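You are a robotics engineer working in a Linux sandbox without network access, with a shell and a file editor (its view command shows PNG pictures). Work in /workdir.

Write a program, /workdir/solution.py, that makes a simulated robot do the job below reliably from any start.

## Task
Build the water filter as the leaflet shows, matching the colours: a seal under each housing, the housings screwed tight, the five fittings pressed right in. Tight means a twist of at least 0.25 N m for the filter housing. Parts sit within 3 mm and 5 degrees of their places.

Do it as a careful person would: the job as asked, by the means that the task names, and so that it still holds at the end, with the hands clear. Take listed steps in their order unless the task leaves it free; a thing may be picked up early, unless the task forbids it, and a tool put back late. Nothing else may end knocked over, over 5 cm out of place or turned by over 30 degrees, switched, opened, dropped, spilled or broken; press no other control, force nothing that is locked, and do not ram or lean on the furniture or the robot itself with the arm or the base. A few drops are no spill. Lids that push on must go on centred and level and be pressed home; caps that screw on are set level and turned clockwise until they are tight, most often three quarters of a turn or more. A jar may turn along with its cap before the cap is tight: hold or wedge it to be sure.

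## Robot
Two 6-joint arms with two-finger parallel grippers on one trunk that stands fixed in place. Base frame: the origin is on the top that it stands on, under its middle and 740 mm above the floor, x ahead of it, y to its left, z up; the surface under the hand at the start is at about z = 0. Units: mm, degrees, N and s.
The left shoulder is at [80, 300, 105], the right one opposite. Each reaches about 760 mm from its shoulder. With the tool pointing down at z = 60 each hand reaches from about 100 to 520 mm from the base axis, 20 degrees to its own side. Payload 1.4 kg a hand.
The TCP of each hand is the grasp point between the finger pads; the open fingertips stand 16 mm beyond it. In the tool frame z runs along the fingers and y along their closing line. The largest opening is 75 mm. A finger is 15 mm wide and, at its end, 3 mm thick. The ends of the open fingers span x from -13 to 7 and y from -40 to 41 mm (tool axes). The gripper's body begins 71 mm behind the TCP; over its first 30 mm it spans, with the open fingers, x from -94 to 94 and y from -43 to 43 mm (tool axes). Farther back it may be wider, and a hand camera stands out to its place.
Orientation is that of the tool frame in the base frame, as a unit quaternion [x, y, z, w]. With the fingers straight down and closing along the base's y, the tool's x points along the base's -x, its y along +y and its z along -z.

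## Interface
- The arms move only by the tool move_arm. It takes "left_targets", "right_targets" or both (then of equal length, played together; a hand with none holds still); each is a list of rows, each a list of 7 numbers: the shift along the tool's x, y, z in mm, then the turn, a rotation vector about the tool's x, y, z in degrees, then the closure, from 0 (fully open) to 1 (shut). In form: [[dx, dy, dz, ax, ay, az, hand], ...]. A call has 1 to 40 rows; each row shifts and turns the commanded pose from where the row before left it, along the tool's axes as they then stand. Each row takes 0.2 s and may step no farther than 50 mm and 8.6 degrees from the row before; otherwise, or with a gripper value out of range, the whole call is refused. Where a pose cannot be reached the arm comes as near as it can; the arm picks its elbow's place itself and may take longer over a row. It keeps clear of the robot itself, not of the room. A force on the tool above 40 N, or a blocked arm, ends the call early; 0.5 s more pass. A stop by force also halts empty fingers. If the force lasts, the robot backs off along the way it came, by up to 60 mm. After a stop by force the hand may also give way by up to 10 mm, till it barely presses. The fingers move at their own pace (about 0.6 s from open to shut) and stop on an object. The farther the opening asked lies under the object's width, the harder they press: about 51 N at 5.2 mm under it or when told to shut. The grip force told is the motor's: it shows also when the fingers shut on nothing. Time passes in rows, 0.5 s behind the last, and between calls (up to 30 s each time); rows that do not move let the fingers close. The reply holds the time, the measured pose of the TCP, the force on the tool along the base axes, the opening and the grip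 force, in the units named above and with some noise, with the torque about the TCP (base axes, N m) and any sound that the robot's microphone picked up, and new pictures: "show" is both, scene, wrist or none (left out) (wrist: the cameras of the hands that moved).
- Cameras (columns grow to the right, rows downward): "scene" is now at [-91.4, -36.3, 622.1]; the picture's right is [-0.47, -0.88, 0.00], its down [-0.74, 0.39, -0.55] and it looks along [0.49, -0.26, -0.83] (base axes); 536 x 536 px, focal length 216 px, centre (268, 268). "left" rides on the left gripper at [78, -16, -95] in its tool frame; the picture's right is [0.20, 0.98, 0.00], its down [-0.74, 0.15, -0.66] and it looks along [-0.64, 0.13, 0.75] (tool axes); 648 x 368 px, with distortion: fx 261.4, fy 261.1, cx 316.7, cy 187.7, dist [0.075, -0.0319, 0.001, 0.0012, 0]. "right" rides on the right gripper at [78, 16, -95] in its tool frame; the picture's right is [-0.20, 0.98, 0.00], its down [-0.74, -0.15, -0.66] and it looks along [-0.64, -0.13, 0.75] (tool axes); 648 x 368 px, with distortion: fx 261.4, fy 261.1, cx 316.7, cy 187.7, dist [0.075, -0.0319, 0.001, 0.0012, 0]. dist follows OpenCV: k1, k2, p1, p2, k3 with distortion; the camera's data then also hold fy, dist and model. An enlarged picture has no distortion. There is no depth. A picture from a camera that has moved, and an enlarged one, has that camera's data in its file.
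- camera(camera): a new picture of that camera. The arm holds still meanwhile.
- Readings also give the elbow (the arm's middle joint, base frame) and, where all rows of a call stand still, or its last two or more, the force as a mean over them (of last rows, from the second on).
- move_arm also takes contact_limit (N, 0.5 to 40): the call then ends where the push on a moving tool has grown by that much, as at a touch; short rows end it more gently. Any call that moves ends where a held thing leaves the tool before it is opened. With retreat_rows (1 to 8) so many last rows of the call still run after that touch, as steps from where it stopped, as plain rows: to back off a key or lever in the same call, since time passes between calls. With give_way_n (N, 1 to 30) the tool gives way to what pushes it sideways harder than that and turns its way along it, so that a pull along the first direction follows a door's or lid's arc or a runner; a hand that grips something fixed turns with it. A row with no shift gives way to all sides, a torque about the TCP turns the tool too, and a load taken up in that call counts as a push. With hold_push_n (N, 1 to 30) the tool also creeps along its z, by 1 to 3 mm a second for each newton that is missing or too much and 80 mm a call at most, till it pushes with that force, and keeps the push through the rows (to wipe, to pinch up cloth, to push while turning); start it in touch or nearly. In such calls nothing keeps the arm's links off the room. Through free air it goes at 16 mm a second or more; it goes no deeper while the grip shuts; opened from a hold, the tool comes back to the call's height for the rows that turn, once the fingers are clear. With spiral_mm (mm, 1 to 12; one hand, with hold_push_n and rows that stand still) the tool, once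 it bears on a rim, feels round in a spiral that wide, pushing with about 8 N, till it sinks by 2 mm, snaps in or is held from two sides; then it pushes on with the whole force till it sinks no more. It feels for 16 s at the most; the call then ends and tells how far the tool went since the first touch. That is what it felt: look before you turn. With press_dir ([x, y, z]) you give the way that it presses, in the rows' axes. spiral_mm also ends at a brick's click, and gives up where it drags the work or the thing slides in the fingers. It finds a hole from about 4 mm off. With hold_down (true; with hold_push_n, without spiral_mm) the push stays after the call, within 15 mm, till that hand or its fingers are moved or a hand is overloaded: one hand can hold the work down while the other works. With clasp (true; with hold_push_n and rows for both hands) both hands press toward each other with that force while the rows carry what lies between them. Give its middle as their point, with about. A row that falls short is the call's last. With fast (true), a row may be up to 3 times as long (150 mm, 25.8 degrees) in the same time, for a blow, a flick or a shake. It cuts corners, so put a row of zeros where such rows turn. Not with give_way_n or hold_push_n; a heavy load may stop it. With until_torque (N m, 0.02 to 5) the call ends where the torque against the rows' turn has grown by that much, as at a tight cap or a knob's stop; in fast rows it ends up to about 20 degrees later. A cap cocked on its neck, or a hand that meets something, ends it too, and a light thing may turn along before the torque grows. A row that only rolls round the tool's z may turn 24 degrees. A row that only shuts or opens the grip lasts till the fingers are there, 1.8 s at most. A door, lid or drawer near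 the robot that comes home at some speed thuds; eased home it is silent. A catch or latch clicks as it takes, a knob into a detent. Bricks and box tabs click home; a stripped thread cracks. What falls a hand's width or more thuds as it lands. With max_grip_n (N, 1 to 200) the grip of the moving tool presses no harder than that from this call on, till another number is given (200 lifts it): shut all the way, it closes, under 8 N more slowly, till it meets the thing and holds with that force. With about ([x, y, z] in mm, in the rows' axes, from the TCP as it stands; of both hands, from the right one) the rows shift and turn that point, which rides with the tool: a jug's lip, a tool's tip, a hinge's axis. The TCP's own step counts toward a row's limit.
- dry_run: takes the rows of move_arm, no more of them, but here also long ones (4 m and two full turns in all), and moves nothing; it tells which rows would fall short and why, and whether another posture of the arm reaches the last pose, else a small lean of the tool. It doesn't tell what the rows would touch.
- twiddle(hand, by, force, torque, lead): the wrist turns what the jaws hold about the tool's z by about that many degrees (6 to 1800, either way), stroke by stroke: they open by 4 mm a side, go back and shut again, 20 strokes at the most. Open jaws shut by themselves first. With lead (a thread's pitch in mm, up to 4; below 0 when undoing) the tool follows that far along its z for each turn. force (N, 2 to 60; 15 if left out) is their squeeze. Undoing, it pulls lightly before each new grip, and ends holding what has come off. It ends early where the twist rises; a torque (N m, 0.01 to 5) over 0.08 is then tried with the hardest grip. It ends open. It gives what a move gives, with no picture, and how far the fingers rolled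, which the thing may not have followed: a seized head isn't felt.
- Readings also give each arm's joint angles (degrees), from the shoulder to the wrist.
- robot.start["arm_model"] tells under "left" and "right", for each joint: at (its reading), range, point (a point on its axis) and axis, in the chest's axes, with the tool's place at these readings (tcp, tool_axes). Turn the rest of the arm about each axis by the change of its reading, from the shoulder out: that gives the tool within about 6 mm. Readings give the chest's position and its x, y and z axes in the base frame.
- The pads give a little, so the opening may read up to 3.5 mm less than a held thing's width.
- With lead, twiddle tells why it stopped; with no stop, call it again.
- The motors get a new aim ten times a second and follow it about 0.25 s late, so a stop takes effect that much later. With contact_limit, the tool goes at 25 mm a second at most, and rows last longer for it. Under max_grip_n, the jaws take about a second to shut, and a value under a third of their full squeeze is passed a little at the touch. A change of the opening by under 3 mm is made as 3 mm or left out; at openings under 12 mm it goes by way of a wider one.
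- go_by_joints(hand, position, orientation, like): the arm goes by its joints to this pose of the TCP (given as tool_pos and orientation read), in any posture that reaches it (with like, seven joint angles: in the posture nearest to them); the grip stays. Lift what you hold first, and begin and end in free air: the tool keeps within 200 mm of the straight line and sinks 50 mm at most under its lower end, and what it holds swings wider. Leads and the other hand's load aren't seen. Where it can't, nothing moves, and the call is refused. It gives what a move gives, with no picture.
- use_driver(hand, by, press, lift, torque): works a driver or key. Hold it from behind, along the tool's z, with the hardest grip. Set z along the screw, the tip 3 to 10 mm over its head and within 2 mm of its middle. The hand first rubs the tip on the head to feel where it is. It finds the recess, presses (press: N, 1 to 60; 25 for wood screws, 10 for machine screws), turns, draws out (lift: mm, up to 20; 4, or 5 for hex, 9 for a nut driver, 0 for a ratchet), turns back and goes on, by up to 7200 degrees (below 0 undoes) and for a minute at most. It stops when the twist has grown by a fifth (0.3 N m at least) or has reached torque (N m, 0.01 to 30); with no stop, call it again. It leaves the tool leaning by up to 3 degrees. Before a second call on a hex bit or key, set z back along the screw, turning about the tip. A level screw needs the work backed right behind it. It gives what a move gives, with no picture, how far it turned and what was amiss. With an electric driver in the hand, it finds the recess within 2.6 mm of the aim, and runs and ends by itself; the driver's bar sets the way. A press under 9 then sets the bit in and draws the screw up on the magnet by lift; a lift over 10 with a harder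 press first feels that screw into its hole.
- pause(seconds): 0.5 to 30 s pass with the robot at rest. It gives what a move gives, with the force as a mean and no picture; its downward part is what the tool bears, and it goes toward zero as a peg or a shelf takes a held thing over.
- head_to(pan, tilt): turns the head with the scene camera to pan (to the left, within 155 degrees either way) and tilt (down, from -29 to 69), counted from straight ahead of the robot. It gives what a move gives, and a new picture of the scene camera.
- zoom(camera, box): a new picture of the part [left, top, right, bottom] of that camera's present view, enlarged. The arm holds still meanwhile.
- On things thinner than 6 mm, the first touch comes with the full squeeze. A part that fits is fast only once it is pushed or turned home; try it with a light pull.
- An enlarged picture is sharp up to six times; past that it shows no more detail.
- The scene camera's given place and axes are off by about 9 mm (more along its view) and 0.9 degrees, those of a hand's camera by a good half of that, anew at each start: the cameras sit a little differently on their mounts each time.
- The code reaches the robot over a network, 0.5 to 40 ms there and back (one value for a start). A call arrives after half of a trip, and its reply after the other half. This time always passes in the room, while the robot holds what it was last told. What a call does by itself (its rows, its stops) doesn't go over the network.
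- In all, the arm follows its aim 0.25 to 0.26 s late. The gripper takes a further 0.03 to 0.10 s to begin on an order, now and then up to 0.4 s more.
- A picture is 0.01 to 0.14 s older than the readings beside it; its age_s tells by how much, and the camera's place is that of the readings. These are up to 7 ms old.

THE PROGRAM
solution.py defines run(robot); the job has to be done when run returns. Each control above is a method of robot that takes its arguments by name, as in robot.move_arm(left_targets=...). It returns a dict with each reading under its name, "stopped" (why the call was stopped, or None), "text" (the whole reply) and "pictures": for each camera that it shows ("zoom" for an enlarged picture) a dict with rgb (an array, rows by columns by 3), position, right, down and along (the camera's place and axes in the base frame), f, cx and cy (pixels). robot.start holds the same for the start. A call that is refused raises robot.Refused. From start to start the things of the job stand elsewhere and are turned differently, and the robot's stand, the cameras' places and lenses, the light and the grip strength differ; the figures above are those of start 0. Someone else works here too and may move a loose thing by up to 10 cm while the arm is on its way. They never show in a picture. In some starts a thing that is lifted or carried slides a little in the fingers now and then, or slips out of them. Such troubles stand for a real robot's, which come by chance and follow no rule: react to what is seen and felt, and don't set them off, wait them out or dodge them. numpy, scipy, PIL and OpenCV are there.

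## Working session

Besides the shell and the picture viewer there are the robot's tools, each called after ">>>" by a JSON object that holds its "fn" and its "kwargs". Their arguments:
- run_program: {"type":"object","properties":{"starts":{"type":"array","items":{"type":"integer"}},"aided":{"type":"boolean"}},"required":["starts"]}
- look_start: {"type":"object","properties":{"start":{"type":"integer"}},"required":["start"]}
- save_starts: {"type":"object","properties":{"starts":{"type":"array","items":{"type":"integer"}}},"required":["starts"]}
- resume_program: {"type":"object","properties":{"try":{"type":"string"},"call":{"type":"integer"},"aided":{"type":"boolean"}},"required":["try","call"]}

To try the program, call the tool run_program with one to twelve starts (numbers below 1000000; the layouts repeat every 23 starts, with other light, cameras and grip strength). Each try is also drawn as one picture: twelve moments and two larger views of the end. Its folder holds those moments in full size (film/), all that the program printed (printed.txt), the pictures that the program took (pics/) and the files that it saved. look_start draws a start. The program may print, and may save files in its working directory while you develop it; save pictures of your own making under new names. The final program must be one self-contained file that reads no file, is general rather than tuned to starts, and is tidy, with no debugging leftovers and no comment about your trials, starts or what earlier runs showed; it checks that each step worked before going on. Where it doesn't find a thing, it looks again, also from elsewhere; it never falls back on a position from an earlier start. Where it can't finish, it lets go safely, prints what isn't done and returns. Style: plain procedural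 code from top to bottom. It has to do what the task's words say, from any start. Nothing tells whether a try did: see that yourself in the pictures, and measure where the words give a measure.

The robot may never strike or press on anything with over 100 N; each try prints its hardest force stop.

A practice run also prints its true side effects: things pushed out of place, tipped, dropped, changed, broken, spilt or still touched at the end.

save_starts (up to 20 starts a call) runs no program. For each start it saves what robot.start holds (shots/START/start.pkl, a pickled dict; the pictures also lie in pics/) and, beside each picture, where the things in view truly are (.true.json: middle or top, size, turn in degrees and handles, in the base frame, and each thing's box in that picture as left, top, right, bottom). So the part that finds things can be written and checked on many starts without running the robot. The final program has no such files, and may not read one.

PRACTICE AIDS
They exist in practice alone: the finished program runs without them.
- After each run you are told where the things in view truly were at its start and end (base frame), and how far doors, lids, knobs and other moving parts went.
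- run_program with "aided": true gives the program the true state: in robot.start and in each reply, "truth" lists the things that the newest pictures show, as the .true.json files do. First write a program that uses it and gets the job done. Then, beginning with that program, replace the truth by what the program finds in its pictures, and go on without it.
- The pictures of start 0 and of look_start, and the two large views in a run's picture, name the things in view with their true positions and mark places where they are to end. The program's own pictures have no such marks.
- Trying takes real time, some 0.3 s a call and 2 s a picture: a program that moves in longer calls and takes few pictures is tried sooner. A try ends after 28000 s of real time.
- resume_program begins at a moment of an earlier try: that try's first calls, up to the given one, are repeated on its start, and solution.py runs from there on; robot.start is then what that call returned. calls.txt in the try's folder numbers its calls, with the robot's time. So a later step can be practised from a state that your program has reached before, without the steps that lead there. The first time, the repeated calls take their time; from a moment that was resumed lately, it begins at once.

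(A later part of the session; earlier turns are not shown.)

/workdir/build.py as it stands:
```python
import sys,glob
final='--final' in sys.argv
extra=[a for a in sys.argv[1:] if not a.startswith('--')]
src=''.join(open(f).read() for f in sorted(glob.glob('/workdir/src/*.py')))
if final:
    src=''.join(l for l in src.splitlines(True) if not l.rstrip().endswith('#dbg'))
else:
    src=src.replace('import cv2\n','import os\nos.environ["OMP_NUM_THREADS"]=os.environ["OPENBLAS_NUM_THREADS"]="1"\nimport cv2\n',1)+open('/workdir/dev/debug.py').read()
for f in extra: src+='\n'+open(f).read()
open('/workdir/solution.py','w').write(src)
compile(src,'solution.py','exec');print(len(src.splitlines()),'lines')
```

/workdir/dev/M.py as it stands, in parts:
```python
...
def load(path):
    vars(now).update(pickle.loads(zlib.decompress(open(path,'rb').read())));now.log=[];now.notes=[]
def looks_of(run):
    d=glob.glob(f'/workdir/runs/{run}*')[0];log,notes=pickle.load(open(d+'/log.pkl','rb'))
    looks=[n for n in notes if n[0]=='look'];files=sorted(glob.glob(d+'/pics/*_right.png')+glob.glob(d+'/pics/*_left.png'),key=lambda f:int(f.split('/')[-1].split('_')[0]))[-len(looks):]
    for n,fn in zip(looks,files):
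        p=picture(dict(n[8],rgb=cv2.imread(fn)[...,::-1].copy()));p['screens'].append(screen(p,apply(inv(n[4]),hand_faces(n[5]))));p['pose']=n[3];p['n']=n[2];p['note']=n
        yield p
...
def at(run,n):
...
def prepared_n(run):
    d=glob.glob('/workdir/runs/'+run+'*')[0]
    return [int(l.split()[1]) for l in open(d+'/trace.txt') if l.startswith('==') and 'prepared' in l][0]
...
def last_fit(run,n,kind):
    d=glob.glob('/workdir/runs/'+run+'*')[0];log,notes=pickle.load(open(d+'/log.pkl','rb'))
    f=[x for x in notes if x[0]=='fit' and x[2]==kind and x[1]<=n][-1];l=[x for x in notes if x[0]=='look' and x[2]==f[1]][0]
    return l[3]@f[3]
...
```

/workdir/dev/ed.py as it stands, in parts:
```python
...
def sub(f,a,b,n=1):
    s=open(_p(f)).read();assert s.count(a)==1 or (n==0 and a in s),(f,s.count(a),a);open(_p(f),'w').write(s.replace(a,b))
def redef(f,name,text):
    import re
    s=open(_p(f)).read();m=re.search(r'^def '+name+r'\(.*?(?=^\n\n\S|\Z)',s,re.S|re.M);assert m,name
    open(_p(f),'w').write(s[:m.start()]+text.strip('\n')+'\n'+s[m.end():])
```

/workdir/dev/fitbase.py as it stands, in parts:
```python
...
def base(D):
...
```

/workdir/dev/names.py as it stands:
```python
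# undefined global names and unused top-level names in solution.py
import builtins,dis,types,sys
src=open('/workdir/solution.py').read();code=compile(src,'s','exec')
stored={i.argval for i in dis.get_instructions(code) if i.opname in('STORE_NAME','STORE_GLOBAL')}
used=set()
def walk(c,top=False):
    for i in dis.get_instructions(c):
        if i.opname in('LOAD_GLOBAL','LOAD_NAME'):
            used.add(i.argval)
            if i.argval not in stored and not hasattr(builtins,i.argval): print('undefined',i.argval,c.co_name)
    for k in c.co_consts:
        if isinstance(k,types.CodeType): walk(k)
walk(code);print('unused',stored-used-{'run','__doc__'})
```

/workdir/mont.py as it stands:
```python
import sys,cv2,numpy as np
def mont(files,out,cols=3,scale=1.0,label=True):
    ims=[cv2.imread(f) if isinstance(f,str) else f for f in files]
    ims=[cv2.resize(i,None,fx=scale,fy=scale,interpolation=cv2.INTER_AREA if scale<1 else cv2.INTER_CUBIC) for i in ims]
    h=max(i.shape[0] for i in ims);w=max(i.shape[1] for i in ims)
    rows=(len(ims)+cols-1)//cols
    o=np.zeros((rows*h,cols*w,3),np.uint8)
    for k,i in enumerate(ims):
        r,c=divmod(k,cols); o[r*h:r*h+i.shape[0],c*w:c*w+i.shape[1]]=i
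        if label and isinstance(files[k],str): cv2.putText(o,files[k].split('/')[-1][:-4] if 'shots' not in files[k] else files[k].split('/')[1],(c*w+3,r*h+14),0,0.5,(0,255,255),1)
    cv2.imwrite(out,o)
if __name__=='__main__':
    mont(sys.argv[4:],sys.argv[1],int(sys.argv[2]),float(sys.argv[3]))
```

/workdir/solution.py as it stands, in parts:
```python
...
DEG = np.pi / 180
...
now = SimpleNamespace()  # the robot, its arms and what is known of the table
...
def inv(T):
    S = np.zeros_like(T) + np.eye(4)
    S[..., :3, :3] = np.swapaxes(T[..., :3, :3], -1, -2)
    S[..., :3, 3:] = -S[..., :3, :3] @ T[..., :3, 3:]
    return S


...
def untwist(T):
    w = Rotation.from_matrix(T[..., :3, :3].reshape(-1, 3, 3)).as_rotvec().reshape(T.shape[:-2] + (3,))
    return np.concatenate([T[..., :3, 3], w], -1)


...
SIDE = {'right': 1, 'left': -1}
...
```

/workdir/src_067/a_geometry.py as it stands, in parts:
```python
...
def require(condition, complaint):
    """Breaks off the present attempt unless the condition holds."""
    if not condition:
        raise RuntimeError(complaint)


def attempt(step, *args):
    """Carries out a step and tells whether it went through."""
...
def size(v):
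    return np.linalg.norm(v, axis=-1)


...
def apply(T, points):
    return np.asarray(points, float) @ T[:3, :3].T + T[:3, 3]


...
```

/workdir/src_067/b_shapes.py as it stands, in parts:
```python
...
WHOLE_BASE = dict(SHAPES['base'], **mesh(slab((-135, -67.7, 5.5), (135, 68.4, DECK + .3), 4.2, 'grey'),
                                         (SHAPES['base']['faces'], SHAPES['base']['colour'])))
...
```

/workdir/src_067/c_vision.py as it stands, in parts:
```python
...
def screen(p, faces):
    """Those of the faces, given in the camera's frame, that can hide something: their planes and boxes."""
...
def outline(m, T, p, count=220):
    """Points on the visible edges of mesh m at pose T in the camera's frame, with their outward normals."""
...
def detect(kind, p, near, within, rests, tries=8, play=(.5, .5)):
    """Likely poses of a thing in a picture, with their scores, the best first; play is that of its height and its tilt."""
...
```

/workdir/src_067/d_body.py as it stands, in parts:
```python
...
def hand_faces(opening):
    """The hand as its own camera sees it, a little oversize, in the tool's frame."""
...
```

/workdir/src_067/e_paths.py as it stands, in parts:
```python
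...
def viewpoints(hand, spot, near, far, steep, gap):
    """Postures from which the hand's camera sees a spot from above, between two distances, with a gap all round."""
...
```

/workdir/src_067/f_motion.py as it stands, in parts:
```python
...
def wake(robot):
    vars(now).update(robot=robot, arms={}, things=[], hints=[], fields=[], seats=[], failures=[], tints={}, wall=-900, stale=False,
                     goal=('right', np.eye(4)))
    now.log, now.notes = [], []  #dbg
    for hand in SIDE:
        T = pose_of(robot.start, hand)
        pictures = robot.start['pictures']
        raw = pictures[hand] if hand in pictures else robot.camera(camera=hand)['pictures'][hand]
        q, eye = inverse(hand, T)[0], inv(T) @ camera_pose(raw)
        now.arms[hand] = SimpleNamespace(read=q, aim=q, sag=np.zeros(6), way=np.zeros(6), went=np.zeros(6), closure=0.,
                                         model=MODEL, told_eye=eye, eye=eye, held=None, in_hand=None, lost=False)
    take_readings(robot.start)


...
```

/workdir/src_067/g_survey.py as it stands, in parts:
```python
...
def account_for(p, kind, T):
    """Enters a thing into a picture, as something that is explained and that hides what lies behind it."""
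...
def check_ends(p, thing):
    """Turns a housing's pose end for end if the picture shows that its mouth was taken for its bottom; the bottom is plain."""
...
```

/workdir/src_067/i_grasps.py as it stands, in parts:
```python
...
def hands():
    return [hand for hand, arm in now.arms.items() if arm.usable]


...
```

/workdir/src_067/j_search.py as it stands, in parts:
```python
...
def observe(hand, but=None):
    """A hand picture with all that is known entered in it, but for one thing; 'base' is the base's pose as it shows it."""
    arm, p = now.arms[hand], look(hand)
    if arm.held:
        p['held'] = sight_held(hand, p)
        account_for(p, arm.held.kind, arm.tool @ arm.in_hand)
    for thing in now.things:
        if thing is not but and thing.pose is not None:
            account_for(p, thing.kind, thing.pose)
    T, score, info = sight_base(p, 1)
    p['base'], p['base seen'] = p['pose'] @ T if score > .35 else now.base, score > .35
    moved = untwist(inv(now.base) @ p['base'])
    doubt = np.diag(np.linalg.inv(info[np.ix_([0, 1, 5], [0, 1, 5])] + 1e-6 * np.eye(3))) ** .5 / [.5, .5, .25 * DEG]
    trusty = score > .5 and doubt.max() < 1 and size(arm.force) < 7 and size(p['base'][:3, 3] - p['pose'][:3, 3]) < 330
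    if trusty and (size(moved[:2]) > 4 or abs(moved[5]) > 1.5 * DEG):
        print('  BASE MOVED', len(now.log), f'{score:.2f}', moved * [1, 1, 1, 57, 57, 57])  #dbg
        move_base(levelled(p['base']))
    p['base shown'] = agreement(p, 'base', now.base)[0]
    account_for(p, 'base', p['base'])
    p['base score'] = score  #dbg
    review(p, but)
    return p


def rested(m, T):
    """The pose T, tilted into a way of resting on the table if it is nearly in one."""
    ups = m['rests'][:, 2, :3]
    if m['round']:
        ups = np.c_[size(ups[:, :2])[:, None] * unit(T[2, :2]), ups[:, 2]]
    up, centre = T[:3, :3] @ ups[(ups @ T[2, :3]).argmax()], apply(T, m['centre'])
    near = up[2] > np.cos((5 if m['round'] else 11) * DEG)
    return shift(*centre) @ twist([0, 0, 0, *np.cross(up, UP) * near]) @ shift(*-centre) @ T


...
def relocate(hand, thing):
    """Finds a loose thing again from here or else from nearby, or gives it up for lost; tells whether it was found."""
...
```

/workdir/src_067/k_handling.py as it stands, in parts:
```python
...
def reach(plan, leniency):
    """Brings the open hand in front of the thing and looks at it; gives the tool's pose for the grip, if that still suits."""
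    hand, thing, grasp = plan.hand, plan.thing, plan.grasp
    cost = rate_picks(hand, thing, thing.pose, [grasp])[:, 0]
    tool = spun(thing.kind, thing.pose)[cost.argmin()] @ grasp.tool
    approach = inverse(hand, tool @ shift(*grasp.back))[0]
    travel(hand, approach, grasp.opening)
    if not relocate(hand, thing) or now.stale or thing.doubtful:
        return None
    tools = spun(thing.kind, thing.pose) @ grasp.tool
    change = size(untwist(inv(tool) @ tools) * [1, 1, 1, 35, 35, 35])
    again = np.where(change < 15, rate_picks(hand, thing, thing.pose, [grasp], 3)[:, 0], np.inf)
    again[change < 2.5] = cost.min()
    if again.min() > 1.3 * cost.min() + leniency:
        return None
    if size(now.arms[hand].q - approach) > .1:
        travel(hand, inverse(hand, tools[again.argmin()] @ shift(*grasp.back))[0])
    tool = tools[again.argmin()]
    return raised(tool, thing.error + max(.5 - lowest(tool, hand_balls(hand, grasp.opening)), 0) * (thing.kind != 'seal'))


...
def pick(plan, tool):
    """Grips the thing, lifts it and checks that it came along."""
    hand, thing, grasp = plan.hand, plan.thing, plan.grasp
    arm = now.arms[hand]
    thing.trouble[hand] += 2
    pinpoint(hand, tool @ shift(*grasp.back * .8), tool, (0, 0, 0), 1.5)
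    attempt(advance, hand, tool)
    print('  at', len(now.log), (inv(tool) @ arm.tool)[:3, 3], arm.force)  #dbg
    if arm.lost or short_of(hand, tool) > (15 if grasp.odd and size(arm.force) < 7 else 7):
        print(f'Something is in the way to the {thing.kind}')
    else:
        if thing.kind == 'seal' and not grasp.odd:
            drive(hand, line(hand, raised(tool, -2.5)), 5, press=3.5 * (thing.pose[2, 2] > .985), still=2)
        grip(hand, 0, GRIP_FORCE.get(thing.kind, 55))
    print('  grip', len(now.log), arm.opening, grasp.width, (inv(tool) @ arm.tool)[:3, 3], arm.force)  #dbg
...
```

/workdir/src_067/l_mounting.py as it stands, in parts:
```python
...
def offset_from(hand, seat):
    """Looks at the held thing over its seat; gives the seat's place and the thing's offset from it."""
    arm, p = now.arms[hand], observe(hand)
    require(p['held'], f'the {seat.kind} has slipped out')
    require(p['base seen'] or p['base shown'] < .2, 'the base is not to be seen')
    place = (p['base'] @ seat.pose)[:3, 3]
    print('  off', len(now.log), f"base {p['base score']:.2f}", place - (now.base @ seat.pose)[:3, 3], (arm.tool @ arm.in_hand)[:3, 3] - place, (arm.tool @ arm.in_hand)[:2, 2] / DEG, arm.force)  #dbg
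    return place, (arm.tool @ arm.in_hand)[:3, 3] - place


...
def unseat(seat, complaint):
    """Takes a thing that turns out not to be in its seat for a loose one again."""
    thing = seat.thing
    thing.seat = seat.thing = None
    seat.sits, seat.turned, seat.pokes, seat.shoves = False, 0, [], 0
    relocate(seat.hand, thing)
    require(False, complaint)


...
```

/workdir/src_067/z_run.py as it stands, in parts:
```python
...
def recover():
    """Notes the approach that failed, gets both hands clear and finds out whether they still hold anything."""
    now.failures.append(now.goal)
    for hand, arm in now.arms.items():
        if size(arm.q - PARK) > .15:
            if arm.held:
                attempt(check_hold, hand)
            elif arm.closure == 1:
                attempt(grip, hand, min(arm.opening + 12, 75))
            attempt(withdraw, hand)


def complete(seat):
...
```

View /tmp/a.png

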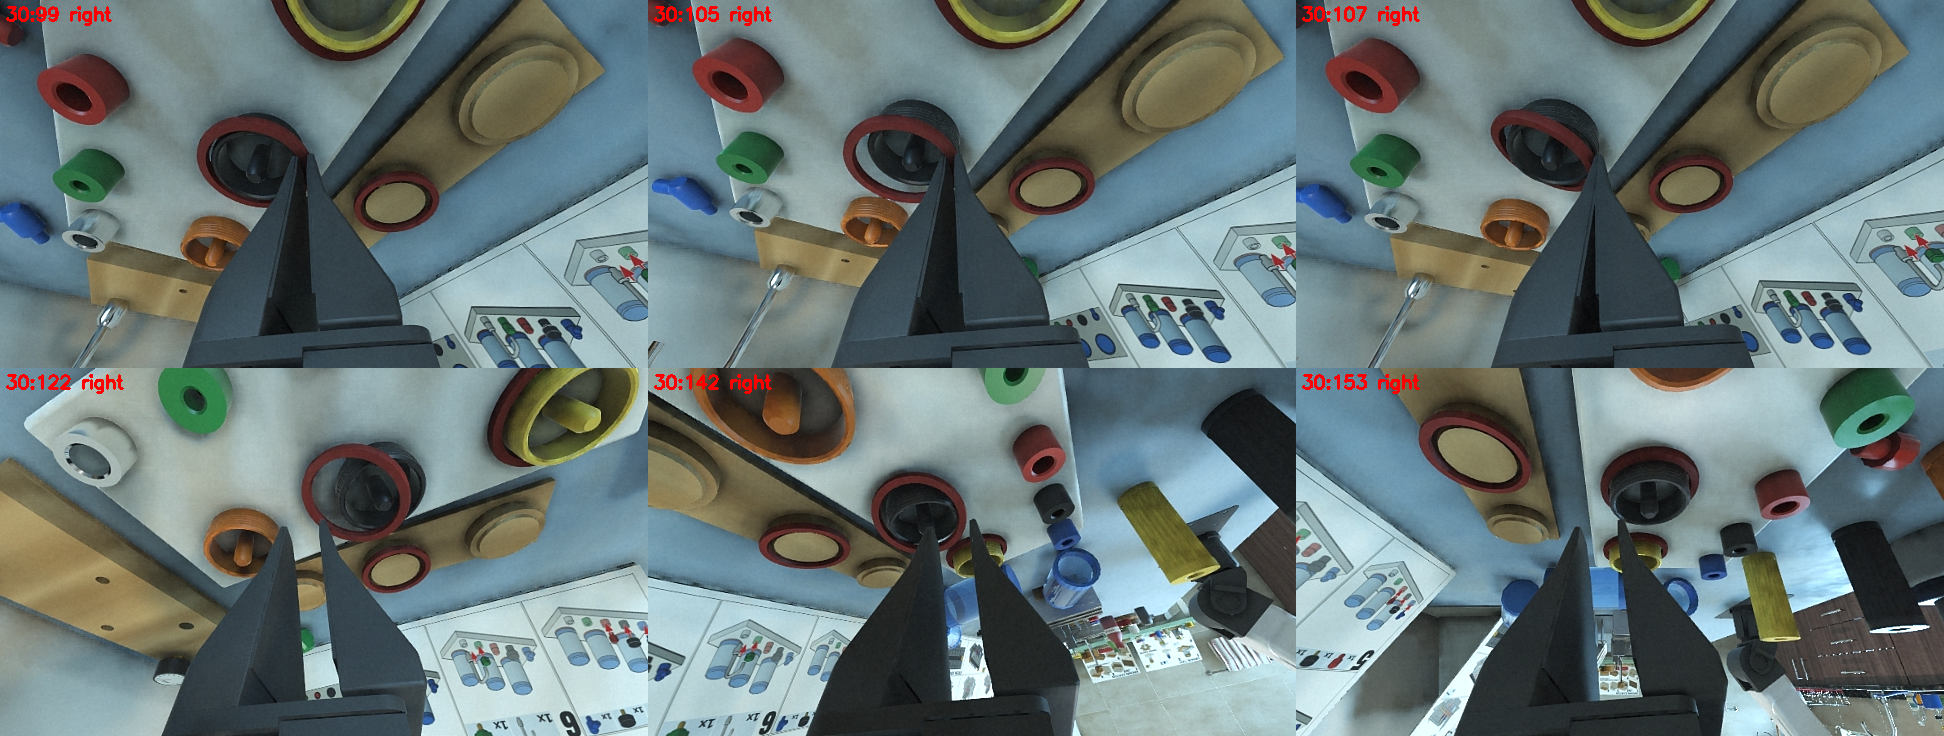

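View /tmp/b.png

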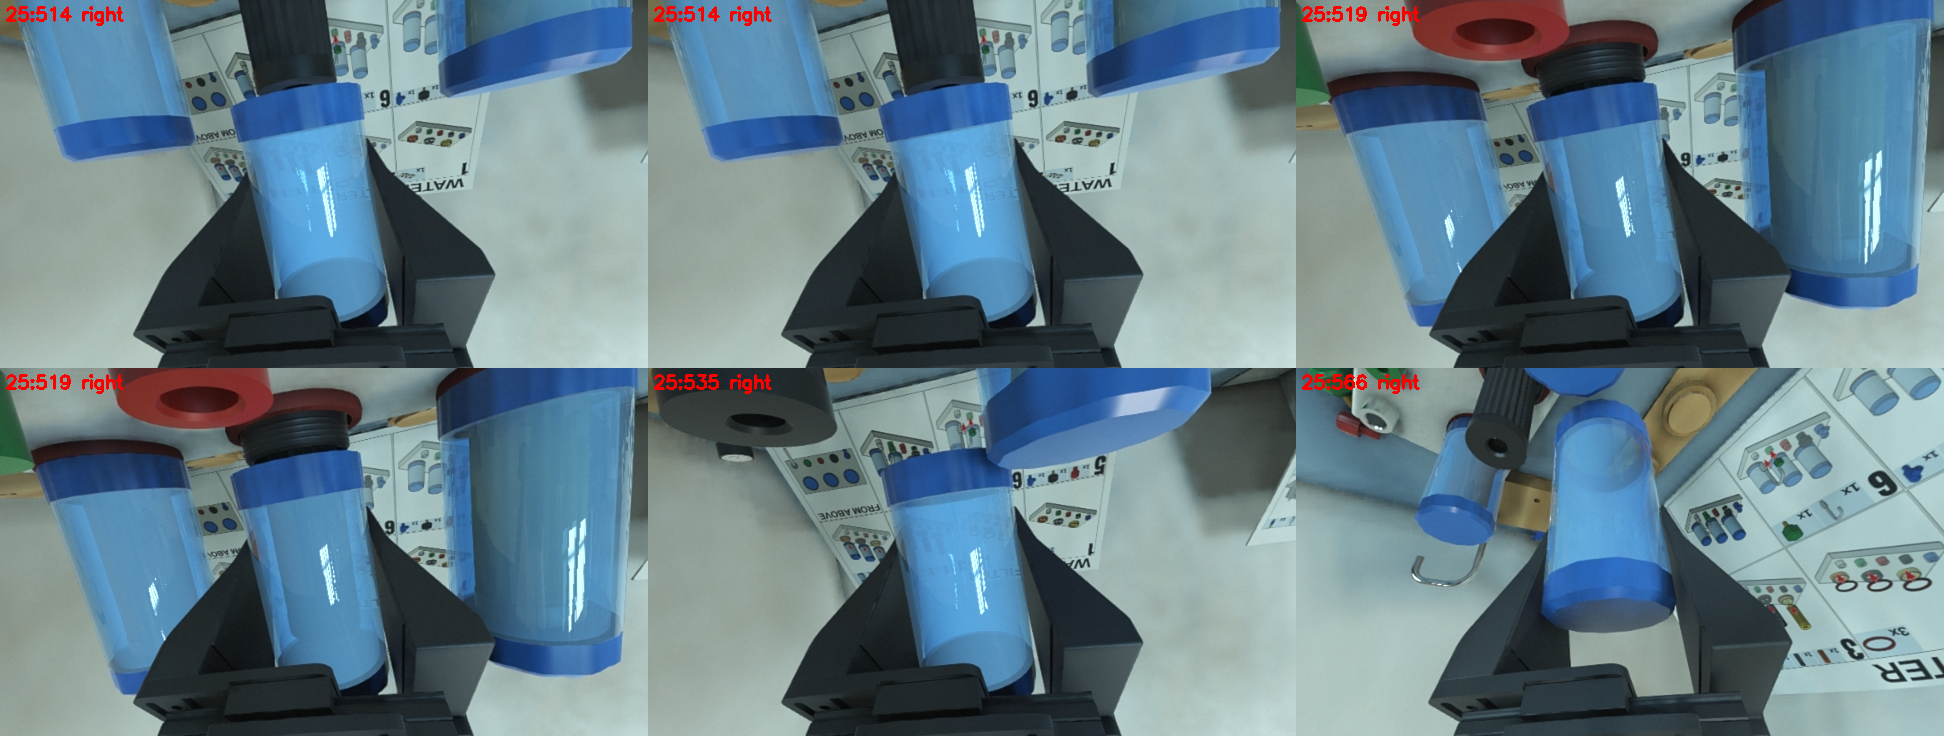

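```bash
cd /workdir && sed -n '/^def sight_base/,/^def [a-z_]*(.*$/p' src/h_calibrate.py | head -40; grep -n "def " src/g_survey.py src/h_calibrate.py; sed -n '/^def hung_seals/,/^def survey/p' src/g_survey.py | grep -v "#dbg"
```

```text
def sight_base(p, unsure):
    """The base's pose in a hand picture, in the camera's frame, with its score and information."""
    m, view = WHOLE_BASE, inv(p['pose'])
    spread = np.array([3, 3, 3, .6, .6, .6]) * unsure
    T, score, info = track(m, view @ now.base, p, [8, 5, 3, 2, 1.2], belief(now.base, m['centre'], spread))
    if score < .5:
        guesses = [S for _, S in detect('base', p, apply(now.base, m['anchor']), 130, m['rests'], play=(8, 8))[:1]]
        for S in guesses + [now.base @ turn(2, a) @ shift(13, 0, 0) @ turn(2, -a) for a in np.arange(7) * 2 * np.pi / 7]:
            again = track(m, view @ S, p, [9, 5, 3, 2, 1.2], belief(S, m['centre'], spread * [9, 9, 1, 1, 1, 9]))
            if again[1] > score + .05:
                T, score, info = again
    now.notes.append(('fit', len(now.log), 'base', T, score))  #dbg
    return T, score, info


def sight_rack(p, T):
src/g_survey.py:12:def things_of(*kinds):
src/g_survey.py:16:def missing():
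src/g_survey.py:20:def middle(thing):
src/g_survey.py:24:def account_for(p, kind, T):
src/g_survey.py:35:def mask_robot(p):
src/g_survey.py:44:def cell_at(point):
src/g_survey.py:48:def plausible(kind, T, but=None):
src/g_survey.py:59:def propped(kind, T):
src/g_survey.py:67:def coverage(p, kind, T):
src/g_survey.py:77:def grounded(kind, T, p, floor):
src/g_survey.py:85:def dial_bonus(p, kind, T):
src/g_survey.py:90:def hung_seals(p, neck):
src/g_survey.py:97:def candidates(kind, p, near, within):
src/g_survey.py:121:def check_ends(p, thing):
src/g_survey.py:140:def add_thing(p, kind, T):
src/g_survey.py:154:def find_things(p, near, within):
src/g_survey.py:174:def disc(radius):
src/g_survey.py:178:def map_room(p):
src/g_survey.py:180:    def seen_at(mask, z):
src/g_survey.py:184:    def field(cells):
src/g_survey.py:216:def mosaic():
src/g_survey.py:233:def survey():
src/h_calibrate.py:5:def sight_base(p, unsure):
src/h_calibrate.py:20:def sight_rack(p, T):
src/h_calibrate.py:29:def fit_arms(sightings, marks):
src/h_calibrate.py:33:    def placed(v):
src/h_calibrate.py:36:    def misses(x):
src/h_calibrate.py:59:def tour(hand, spot, ranges):
src/h_calibrate.py:72:def calibrate():
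def hung_seals(p, neck):
    """Fits of a seal that hangs askew on the neck at this pose, with their scores."""
    guesses = neck @ turn(2, np.arange(0, 360, 45) * DEG) @ shift(3, 0, DECK + 11) @ turn(1, 18 * DEG)
    fits = [settle('seal', T, p, [6, 4, 2.5, 1.5, 1], (5, 5, 3, 8, 8, 90)) for T in guesses]
    return [(score * min(agreement(p, 'seal', T)[0] / .5, 1), T) for score, T in fits if T[2, 2] < np.cos(11 * DEG)]


def candidates(kind, p, near, within):
    """Likely poses of a thing with their scores: for one height of what it lies on after the other, and then leaning."""
    m, tries = SHAPES[kind], 7 + 5 * WANTED[kind]
    if kind == 'spout':
        for rack in things_of('rack'):
            score, T = settle('rack', rack.pose, dict(p, screens=p['screens'][:1]), [10, 6, 4, 2, 1], (20, 20, 2, .5, .5, 9))
            hole = (T if score > .4 else rack.pose) @ shift(*RACK_HOLES[0][:2], 8)
            fits = [settle(kind, hole @ turn(2, yaw * DEG) @ turn(0, 3 * DEG), p, [6, 4, 2.5, 1.5], (.5, .5, .3, .5, .5, 8))
                    for yaw in range(0, 360, 15)]
            yield [(1.1 * score, T) for score, T in fits]
        near, within = next(((spot, 250) for what, spot, radius in now.hints[::-1] if what == kind and radius > 50), (near, 0))
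    for floor in {'seal': (16, 0, DECK), 'rack': (0,), 'board': (0,)}.get(kind, (0, 27)):
        found = detect(kind, p, near, within, raised(m['rests'], floor), tries, (1, 1) if floor < 20 else (5, 5))
        found += [settle(kind, T @ turn(2, np.pi), p, [5, 3, 2]) for _, T in found[:kind == 'rack']]
        for seat in now.seats:
            if kind == seat.kind == 'seal' and floor == DECK:
                found += hung_seals(p, now.base @ NECKS[seat.colour])
        yield [(score + dial_bonus(p, kind, T), T) for score, T in found]
    for floor in (0, DECK) if m['grips'] and now.seats else ():
        found = detect(kind, p, near, within, raised(m['leans'], floor), tries, (6, 15))
        found = [grounded(kind, T, p, floor) for score, T in found if score > .25]
        yield [(score - .04, T) for score, T in found if propped(kind, T)]


def check_ends(p, thing):
    """Turns a housing's pose end for end if the picture shows that its mouth was taken for its bottom; the bottom is plain."""
    camera = apply(inv(thing.pose), p['pose'][:3, 3])
    spots = np.mgrid[-21:22, -21:22, :1].reshape(3, -1).T
    spots = spots[size(spots) < 21] + 106 * UP * (camera[2] > 53)
    points = apply(inv(p['pose']) @ thing.pose, spots)
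    uv = pixel(p, points)
    shown = in_view(p, uv) & ~hidden(p, points, p['screens']) & (labels(p, uv[None], 'shadow')[0] == 0)
    if shown.mean() > .6 and abs(camera[2] - 53) - 53 > .35 * size(points[0]):
        u, v = np.round(uv[shown]).astype(int).T
        shades, ramp = np.log(p['image'][v, u] + 4), np.c_[spots[shown, :2], np.ones(len(u))]
        rough = np.sqrt((size(shades - ramp @ np.linalg.lstsq(ramp, shades, rcond=None)[0]) ** 2).mean())
        if not .14 < rough < .26:
            thing.doubtful = False
            if (rough < .2) != (camera[2] > 53):
                thing.pose = thing.pose @ END_FOR_END


def add_thing(p, kind, T):
    """Notes a thing that the picture shows; one that has dropped into a free seat is left there to be checked."""
    thing = SimpleNamespace(kind=kind, pose=T, seat=None, doubtful=kind == 'housing', error=0, relays=0,
                            trouble=dict.fromkeys(SIDE, 0))
    now.things.append(thing)
    if kind == 'housing':
        check_ends(p, thing)
    account_for(p, kind, T)
    for seat in now.seats:
        off = inv(now.base @ seat.pose) @ thing.pose
        if seat.kind == kind and not seat.thing and size(off[:3, 3] * [1, 1, .4]) < 7 and off[2, 2] > .95:
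            thing.seat, thing.doubtful, seat.thing, seat.hand = seat, False, thing, hands()[0]


def find_things(p, near, within):
    """Adds the missing things that the picture shows, and notes where it shows something like them.

    The longer a lost thing is sought, the less is asked of a sighting; more is asked where there was clutter from the start.
    """
    for kind in missing():
        for fits in candidates(kind, p, near, within):
            for score, T in best_first(fits):
                if kind in missing() and score > .3 and plausible(kind, T):
                    centre = apply(T, SHAPES[kind]['centre'])
                    cluttered = bool(now.seats) and now.fields[1][2][cell_at(centre)] < 9
                    if score > SURE + .2 * cluttered - .04 * min(len(now.failures), 4) * (kind != 'spout'):
                        add_thing(p, kind, T)
                    else:
                        now.hints.append((kind, centre, 25))
            if kind not in missing():
                break


def disc(radius):
    return cv2.getStructuringElement(cv2.MORPH_ELLIPSE, (2 * radius + 1, 2 * radius + 1))


def map_room(p):
    """Maps the wall on the right, the leaflets and the low clutter, and notes what the robot hides."""
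    def seen_at(mask, z):
        uv = pixel(p, apply(inv(p['pose']), CELLS + [0, 0, z]))
        return labels(dict(mask=mask.astype(np.uint8)), uv, 'mask')

    def field(cells):
        return cv2.distanceTransform(1 - cells.astype(np.uint8), cv2.DIST_L2, 5).clip(0, 999) * CELL

    explained = p['shadow']
    cover_solids(p, solids_of('base', now.base), 9, explained)
    for thing in now.things:
        if not thing.seat:
            cover_solids(p, solids_of(thing.kind, thing.pose), 14 if thing.kind in SOCKETS else 9, explained)
    table = np.isin(p['label'], (COLOURS.index('table'), COLOURS.index('clear')))
    white = cv2.morphologyEx(seen_at((p['label'] == COLOURS.index('white')) > explained, 0), cv2.MORPH_OPEN, disc(1))
    _, groups, stats, _ = cv2.connectedComponentsWithStats(cv2.morphologyEx(white, cv2.MORPH_CLOSE, disc(2)))
    tall = (groups > 0) & (stats[groups, 4] * CELL ** 2 > 3e4) & (CELLS[..., 0] > 150)
    free = cv2.morphologyEx(seen_at(table, 0), cv2.MORPH_OPEN, disc(2))
    _, groups, stats, _ = cv2.connectedComponentsWithStats(free)
    rows = ((groups > 0) & (stats[groups, 4] * CELL ** 2 > 1e4))[(CELLS[:, 0, 0] > 150) & (CELLS[:, 0, 0] < 650)]
    now.wall = np.quantile(CELLS[0, rows.argmax(1), 1], .25)
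    sheets = cv2.morphologyEx(np.uint8(tall & (CELLS[..., 1] > now.wall + 40)), cv2.MORPH_CLOSE, disc(10))
    count, groups = cv2.connectedComponents(sheets)
    tall = CELLS[..., 0] > 740
    for i, j in (np.nonzero(groups == k) for k in range(1, count)):
        tall[i.min():, max(j[(i + .7 * j).argmin()] - 1, 0):j[(i - .7 * j).argmin()] + 2] = True
    other = ~table > explained
    low = seen_at(other, 0) & (field(tall | sheets) > 12) & (CELLS[..., 1] > now.wall + 20) & (CELLS[..., 0] > 100)
    low = cv2.morphologyEx(np.uint8(low), cv2.MORPH_OPEN, disc(1))
    other = cv2.morphologyEx(np.uint8(~table), cv2.MORPH_CLOSE, disc(int(p['f'] / 90)))
    now.fields = [(450, .6, field(tall))]
    for top in (25, 50, 85):
        now.fields.append((top, 0, field(low)))
        low = low & seen_at(other, top) & seen_at(other, top - 12)
    now.unseen = seen_at(explained, 10)


def mosaic():
    """The table as the scene camera sees it, put together from pictures enlarged four times."""
    raw = order('camera', camera='scene')['pictures']['scene']
    whole, side = picture(raw, 'scene'), len(raw['rgb'])
    corners = [(20, 330, 0), (20, -680, 0), (680, 420, 0), (680, -680, 0), (560, 0, 130), (300, 420, 0)]
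    uv = pixel(whole, apply(inv(whole['pose']), corners))
    counts = np.minimum(np.ceil(np.ptp(uv, axis=0) / (side // 4) - .15), 4).astype(int)
    left, top = np.clip((uv.min(0) + uv.max(0) - counts * (side // 4)) / 2, 0, side - counts * (side // 4)).astype(int).tolist()
    rgb = np.zeros((counts[1] * side, counts[0] * side, 3), np.uint8)
    for i, j in np.ndindex(*counts):
        u, v = left + i * (side // 4), top + j * (side // 4)
        tile = order('zoom', camera='scene', box=[u, v, u + side // 4, v + side // 4])['pictures']['zoom']['rgb']
        gain = raw['rgb'][v:v + side // 4, u:u + side // 4].mean((0, 1)) / tile.mean((0, 1))
        rgb[j * side:(j + 1) * side, i * side:(i + 1) * side] = np.clip(cv2.resize(tile, (side, side)) * gain, 0, 255)
    return picture(dict(raw, rgb=rgb, f=raw['f'] * 4, cx=(raw['cx'] - left) * 4, cy=(raw['cy'] - top) * 4), 'scene')


def survey():
```

```bash
cd /workdir && cat > /tmp/t.py <<'E'
exec(open('/workdir/dev/M.py').read())
cv2.setNumThreads(1)
for d in sorted(glob.glob('/workdir/runs/0[56][0-9]_start*'))[int(sys.argv[1])::2]:
    try: log,notes=pickle.load(open(d+'/log.pkl','rb'));n0=prepared_n(d.split('/')[-1])
    except Exception: continue
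    looks={x[2]:x for x in notes if x[0]=='look'}
    F=[(x[1],looks[x[1]][3]@x[3],x[4],x[3]) for x in notes if x[0]=='fit' and x[2]=='base' and x[1]>n0 and x[4]>.35 and x[1] in looks]
    out=[]
    for k,(n,B,s,T) in enumerate(F):
        if k<3: continue
        before=np.median([f[1][:3,3] for f in F[max(0,k-7):k]],0);after=np.median([f[1][:3,3] for f in F[k+1:k+8]] or [before],0)
        if size((B[:3,3]-before)[:2])>14:
            p=dict(f=261.,centre=np.array([317,188.]),label=np.zeros((368,648)),screens=[])
            p['screens']=[screen(p,apply(inv(looks[n][4]),hand_faces(looks[n][5])))]
            out.append(f"{n}:{size((B[:3,3]-before)[:2]):.0f}/{size((B[:3,3]-after)[:2]):.0f} s{s:.2f} sh{outline(WHOLE_BASE,T,p)['share']:.2f} d{size(T[:3,3]):.0f}")
    if out: print(d.split('/')[-1],' | '.join(out[:9]))
E
(timeout 100 python /tmp/t.py 0 > /tmp/o0 & timeout 100 python /tmp/t.py 1 >/tmp/o1; wait); sort /tmp/o0 /tmp/o1; cut -c1-150 runs/067_start125/trace.txt | sed -n '810,2000p' | grep "Setback\|PLAN\|^==" | head -40
```

```text
053_start63 634:19/19 s0.37 sh0.47 d270 | 637:23/22 s0.55 sh0.47 d262
053_start66 73:18/18 s0.43 sh0.49 d155 | 116:15/15 s0.36 sh0.06 d175 | 609:16/17 s0.49 sh0.27 d297
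053_start67 178:14/14 s0.46 sh0.07 d284
053_start68 852:20/20 s0.36 sh0.08 d236
054_start72 651:18/19 s0.44 sh0.05 d455
054_start73 409:17/19 s0.48 sh0.49 d393 | 878:17/15 s0.49 sh0.11 d229
054_start75 857:15/18 s0.47 sh0.55 d331
054_start78 750:23/24 s0.37 sh0.09 d375
054_start82 194:14/14 s0.41 sh0.12 d169
054_start84 426:14/14 s0.43 sh0.11 d349
059_start85 759:15/15 s0.47 sh0.38 d345
059_start86 463:17/18 s0.39 sh0.15 d238
059_start90 832:26/26 s0.52 sh0.49 d309
059_start91 686:18/19 s0.47 sh0.17 d297
059_start92 228:18/18 s0.35 sh0.15 d279
059_start93 791:16/17 s0.52 sh0.53 d194
059_start95 686:18/20 s0.45 sh0.24 d373
066_start109 813:74/9 s0.37 sh0.66 d329 | 815:74/10 s0.35 sh0.63 d324 | 818:78/10 s0.43 sh0.70 d326 | 845:83/4 s0.41 sh0.62 d342 | 961:16/16 s0.37 sh0.74 d360
066_start112 718:14/13 s0.37 sh0.12 d320
066_start115 339:15/18 s0.48 sh0.13 d348 | 753:17/17 s0.42 sh0.24 d366
066_start117 791:17/16 s0.40 sh0.16 d326
066_start118 684:16/15 s0.46 sh0.16 d316
067_start121 616:15/14 s0.53 sh0.22 d283 | 620:15/15 s0.53 sh0.13 d272 | 630:17/17 s0.51 sh0.10 d281
067_start122 817:19/4 s0.57 sh0.98 d318 | 818:19/16 s0.58 sh0.99 d319 | 820:19/17 s0.55 sh0.65 d366 | 822:20/19 s0.56 sh0.76 d376 | 824:18/1 s0.59 sh0.83 d349 | 827:16/2 s0.44 sh0.82 d270 | 830:19/2 s0.74 sh0.79 d311
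067_start123 719:16/11 s0.45 sh0.04 d363 | 791:17/11 s0.41 sh0.45 d161 | 799:22/17 s0.51 sh0.46 d174 | 807:99/101 s0.63 sh0.23 d83 | 833:23/29 s0.37 sh0.53 d176
067_start125 525:68/9 s0.64 sh0.54 d96 | 649:61/1 s0.54 sh0.75 d331 | 794:62/1 s0.50 sh0.47 d315 | 796:56/2 s0.81 sh0.70 d300 | 1253:22/21 s0.59 sh0.38 d307 | 1465:18/19 s0.53 sh0.09 d311
067_start128 450:19/20 s0.57 sh0.17 d323 | 960:19/21 s0.35 sh0.18 d154
067_start129 491:18/17 s0.55 sh0.20 d361
067_start131 555:20/15 s0.46 sh0.46 d148
== 1212 done elbow cpu 738 t 3049
PLAN 1213 spout 14.6 right [ 284.8 -558.5   32.4]   [ 0.7  0.  -0.7] [-39.6   0.   42.6] [  0   0 -38]
PLAN 1218 spout 58.1 right [ 279.3 -568.2   16.1] relay odd [-0.7  0.2  0.7] [ 31.1  -4.5 -13.5] [  0   0 -40]
PLAN 1251 spout 16.3 right [ 461.9 -383.1   49.7]   [ 0.9  0.  -0.5] [-48.5   0.   31. ] [  0   0 -33]
Setback: no spout is to be found
Setback: no spout is to be found
PLAN 1355 spout 12.7 right [ 487.  -234.5   30.3]   [ 0.5  0.  -0.9] [-28.    0.   51.5] [  0   0 -48]
PLAN 1385 spout 7.1 right [ 289.8 -578.4   33.6]   [ 0.3  0.  -1. ] [-14.5  -0.   57.1] [-26.3   0.   -9.5]
PLAN 1431 spout 7.1 right [ 288.5 -567.3   32.9]   [ 0.3  0.  -1. ] [-14.5  -0.   57.1] [-26.3   0.   -9.5]
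PLAN 1437 spout 39.1 right [ 294.8 -575.4   16.3] relay odd [-1.   0.1  0.3] [51.7 -2.6 -1.4] [  0   0 -40]
Setback: no spout is to be found
Setback: no spout is to be found
PLAN 1533 spout 29.3 right [ 325.2 -630.9   15.2]   [ 0.5  0.  -0.9] [-36.   -0.   65.4] [  0   0 -48]
PLAN 1559 spout 25.9 right [ 215.7 -560.6   53.4] relay  [-1.  0.  0.] [29. -0.  8.] [  0   0 -28]
Setback: no spout is to be found
Setback: too long
```

```bash
cd /workdir && sed -n '/^def tour/,$p' src/h_calibrate.py | grep -v "#dbg"; grep -n "SimpleNamespace(kind" src/*.py | cut -c1-140; cat > /tmp/e.py <<'E'
exec(open('/workdir/dev/ed.py').read())
sub('h','''        guesses = [S for _, S in detect('base', p, apply(now.base, m['anchor']), 130, m['rests'], play=(8, 8))[:1]]
''','''        close = size((view @ now.base)[:3, 3]) < 150  # a small part of the base looks like its other parts
        guesses = [] if close else [S for _, S in detect('base', p, apply(now.base, m['anchor']), 130, m['rests'], play=(8, 8))[:1]]
''')
sub('j','''    account_for(p, 'base', p['base'])
''','''    if p['base seen'] or p['base shown'] > .2:
        now.astray = not p['base seen'] or size((p['base'] - now.base)[:2, 3]) > 20
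    account_for(p, 'base', p['base'])
''')
sub('j','''def rested(m, T):''','''def find_base():
    """Looks at the base from above for as long as it is not where it was thought to be."""
    for hand in 2 * hands():
        if now.astray:
            choice = viewpoints(hand, apply(now.base, (0, -20, 40)), 220, 280, 35 * DEG, 45)
            if len(choice) and attempt(travel, hand, choice[0]):
                observe(hand)


def rested(m, T):''')
sub('f',"wall=-900, stale=False,\n                     goal=","wall=-900,\n                     stale=False, astray=False, goal=")
sub('z','''            attempt(withdraw, hand)
''','''            attempt(withdraw, hand)
    attempt(find_base)
''')
sub('z','''"""Notes the approach that failed, gets both hands clear and finds out whether they still hold anything."""''',
 '''"""Notes the approach that failed, gets both hands clear, and finds out what they still hold and where the base is."""''')
sub('l','''    arm, p = now.arms[hand], observe(hand)
    require(p['held'], f'the {seat.kind} has slipped out')
''','''    arm, was, p = now.arms[hand], (now.base @ seat.pose)[:3, 3], observe(hand)
    require(p['held'], f'the {seat.kind} has slipped out')
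''')
sub('l','''    place = (p['base'] @ seat.pose)[:3, 3]
''','''    place = (p['base'] @ seat.pose)[:3, 3]
    require(size(place - was) < 20, 'the base has moved')
''')
redef('g','add_thing','''def dropped_in(thing):
    """Tells whether a loose thing seems to have dropped into a free seat, and if so leaves it there to be checked."""
    for seat in now.seats:
        off = inv(now.base @ seat.pose) @ thing.pose
        if seat.kind == thing.kind and not seat.thing and size(off[:3, 3] * [1, 1, .4]) < 7 and off[2, 2] > .95:
            thing.seat, thing.doubtful, seat.thing, seat.hand = seat, False, thing, hands()[0]
    return bool(thing.seat)


def add_thing(p, kind, T):
    """Notes a thing that the picture shows."""
    thing = SimpleNamespace(kind=kind, pose=T, seat=None, doubtful=kind == 'housing', touched=False, error=0, relays=0,
                            trouble=dict.fromkeys(SIDE, 0))
    now.things.append(thing)
    if kind == 'housing':
        check_ends(p, thing)
    account_for(p, kind, T)
    dropped_in(thing)
''')
sub('k',"    if not relocate(hand, thing) or now.stale or thing.doubtful:\n","    if not relocate(hand, thing) or thing.touched and dropped_in(thing) or now.stale or thing.doubtful:\n")
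sub('k',"    thing.trouble[hand] += 2\n","    thing.trouble[hand] += 2\n    thing.touched = True\n")
sub('l',"    thing.seat = seat.thing = None\n","    thing.seat, thing.touched, seat.thing = None, False, None\n")
E
python /tmp/e.py; cut -c1-150 runs/067_start130/trace.txt | grep -c . ; grep -n "dropped into" -r runs/0[56]*/trace.txt | head
```

```text
def tour(hand, spot, ranges):
    """Postures that differ as much as can be and show a spot, from the first of the ranges (distance, gap) that has enough."""
    choice = np.zeros((0, 6))
    for far, gap in ranges:
        if len(choice) < 40:
            choice = np.r_[choice, viewpoints(hand, spot, far - 110, far, 50 * DEG, gap)]
    visited = [np.median(choice, 0) if len(choice) else PARK]
    for k in range(min(12, len(choice))):
        apart = np.min([size((choice - q) * [3, 1.5, 1.5, 1, 1, .7]) for q in visited], 0)
        visited.append(choice[(apart - .25 * size(choice - now.arms[hand].q)).argmax() if k else apart.argmin()])
        yield visited[-1]


def calibrate():
    """Looks at the base and the rack from many postures of each arm; what the scene camera placed follows the base's correction."""
    racks, sightings = things_of('rack'), {hand: [] for hand in SIDE}
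    marks = found = np.array([now.base] + [levelled(rack.pose) for rack in racks])
    tours = [(8, ((270, 60), (380, 60), (270, 45), (380, 45), (520, 60), (270, 30))), (12, ((270, 60), (270, 40)))]
    for hand, arm in now.arms.items():
        seen = sightings[hand]
        for mark, (enough, ranges) in enumerate(tours[:len(marks)]):
            for q in tour(hand, apply(found[mark], (0, 0, 35)), ranges):
                if len(seen) < enough and len(seen) >= 4 * mark and attempt(travel, hand, q):
                    p = look(hand)
                    T, score, info = sight_rack(p, found[mark]) if mark else sight_base(p, 6 if len(seen) < 3 else 2)
                    if score > .5 + .1 * mark:
                        doubt = 2 * np.linalg.inv(info + 1e-6 * np.eye(6)) + np.diag([.5] * 3 + [.1 * DEG] * 3) ** 2
                        seen.append((mark, arm.read, arm.went, T, np.linalg.cholesky(np.linalg.inv(doubt)).T))
                        found = fit_arms(sightings, marks)
                        now.base = found[0]
        arm.usable = len(seen) >= 4
    correction = now.base @ inv(marks[0])
    now.scene['pose'] = correction @ now.scene['pose']
    for thing in now.things:
        thing.pose = correction @ thing.pose
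    map_room(now.scene)
    if any(sighting[0] for seen in sightings.values() for sighting in seen):
        racks[0].pose = found[1]
src/g_survey.py:142:    thing = SimpleNamespace(kind=kind, pose=T, seat=None, doubtful=kind == 'housing', error=0, relays=0,
src/l_mounting.py:34:    return SimpleNamespace(kind=kind, colour=colour, pose=pose, push=push, thing=None, hand=None,
272
runs/054_start78/trace.txt:274:Setback: the seal has dropped into its seat
runs/054_start81/trace.txt:69:Setback: the seal has dropped into its seat
runs/057_start78/trace.txt:17:Setback: the seal has dropped into its seat
```

```bash
cd /workdir && cat > /tmp/t.py <<'E'
exec(open('/workdir/dev/M.py').read())
run='067_start125'
at(run,519);now.astray=False
Ps={p['n']:p for p in looks_of(run) if p['n'] in (519,525,529,649)}
for n in (519,525,529,649):
    look=lambda hand: Ps[n]
    h=now.arms['right'].held
    if n==649: now.arms['right'].held=None
    p=observe('right');print(n,p['base seen'],round(p['base score'],2),round(p['base shown'],2),(p['base']-now.base)[:3,3],now.astray)
for r in ('067_start125','067_start132','067_start123','067_start128'):
    at(r,700)
    print(r,[len(viewpoints(h, apply(now.base, (0, -20, 40)), 220, 280, 35 * DEG, 45)) for h in hands()])
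run='067_start130'
at(run,150)
th=[t for t in now.things if t.kind=='seal' and not t.seat]
for n in (153,159,162,173):
    T=last_fit(run,n,'seal');print(n,untwist(inv(now.base@now.seats[0].pose)@T)[:3],T[2,2])
E
python /tmp/t.py; python build.py --final && python dev/names.py; grep -c dbg solution.py; awk 'length>135' solution.py | wc -l; cp -r src src_068; cp solution.py final_068.py
```

```text
  held 519 0.70 [ 0.02  0.93 -0.06] 0.1 54.3
519 True 0.62 0.11 [-0.76  1.31  0.8 ] False
  held 519 0.59 [ 0.2  -0.12 -0.03] 0.8 54.3
525 True 0.39 0.19 [-2.13  1.13 -0.95] False
  held 519 0.69 [ 0.13  0.22 -0.37] 3.9 54.3
529 False 0.16 0.22 [0. 0. 0.] True
649 True 0.51 0.34 [-55.02 -32.47   1.9 ] True
067_start125 [38, 4]
067_start132 [0, 0]
067_start123 [0, 19]
067_start128 [0, 114]
153 [-0.28 -0.12  0.54] 0.998567562530429
159 [-1.66 -1.48  0.16] 0.9994887061134777
162 [-1.93 -0.35  0.53] 0.9988831098222405
173 [-0.46 -1.65  1.14] 0.9991769520592944
2479 lines
unused set()
0
0
```

```bash
cd /workdir && cat > /tmp/t.py <<'E'
exec(open('/workdir/dev/M.py').read())
for r in ('067_start125','067_start132','067_start123','067_start128','067_start121','067_start126'):
    at(r,700)
    print(r,[[len(viewpoints(h, apply(now.base, (0, -20, 40)), *a)) for h in hands()] for a in ((220,280,50*DEG,40),(200,290,55*DEG,35))])
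E
python /tmp/t.py
```

```text
067_start125 [[109, 25], [94, 54]]
067_start132 [[0, 0], [0, 5]]
067_start123 [[0, 23], [0, 21]]
067_start128 [[0, 177], [2, 177]]
067_start121 [[81, 91], [101, 107]]
067_start126 [[1, 9], [0, 12]]
```

```bash
cd /workdir && sed -i 's/((220,280,50\*DEG,40),(200,290,55\*DEG,35))/((170,290,60*DEG,25),)/' /tmp/t.py && python /tmp/t.py && sed -i 's/apply(now.base, (0, -20, 40)), 220, 280, 35 \* DEG, 45)/apply(now.base, (0, -20, 40)), 170, 290, 60 * DEG, 25)/' src/j_search.py && python build.py --final && python dev/names.py && rm -r src_068 && cp -r src src_068 && cp solution.py final_068.py && grep -n "170, 290" solution.py; python -c "
import ast;ast.parse(open('solution.py').read())"; grep -n "open(\|pickle\|print(" solution.py
```

```text
067_start125 [[71, 56]]
067_start132 [[1, 23]]
067_start123 [[0, 36]]
067_start128 [[4, 164]]
067_start121 [[79, 90]]
067_start126 [[1, 17]]
2479 lines
unused set()
1788:            choice = viewpoints(hand, apply(now.base, (0, -20, 40)), 170, 290, 60 * DEG, 25)
30:        print('Setback:', setback)
2015:        print(f'Something is in the way to the {thing.kind}')
2473:            print('Not done:', name)
2475:        print('Not done: nothing has been built')
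```

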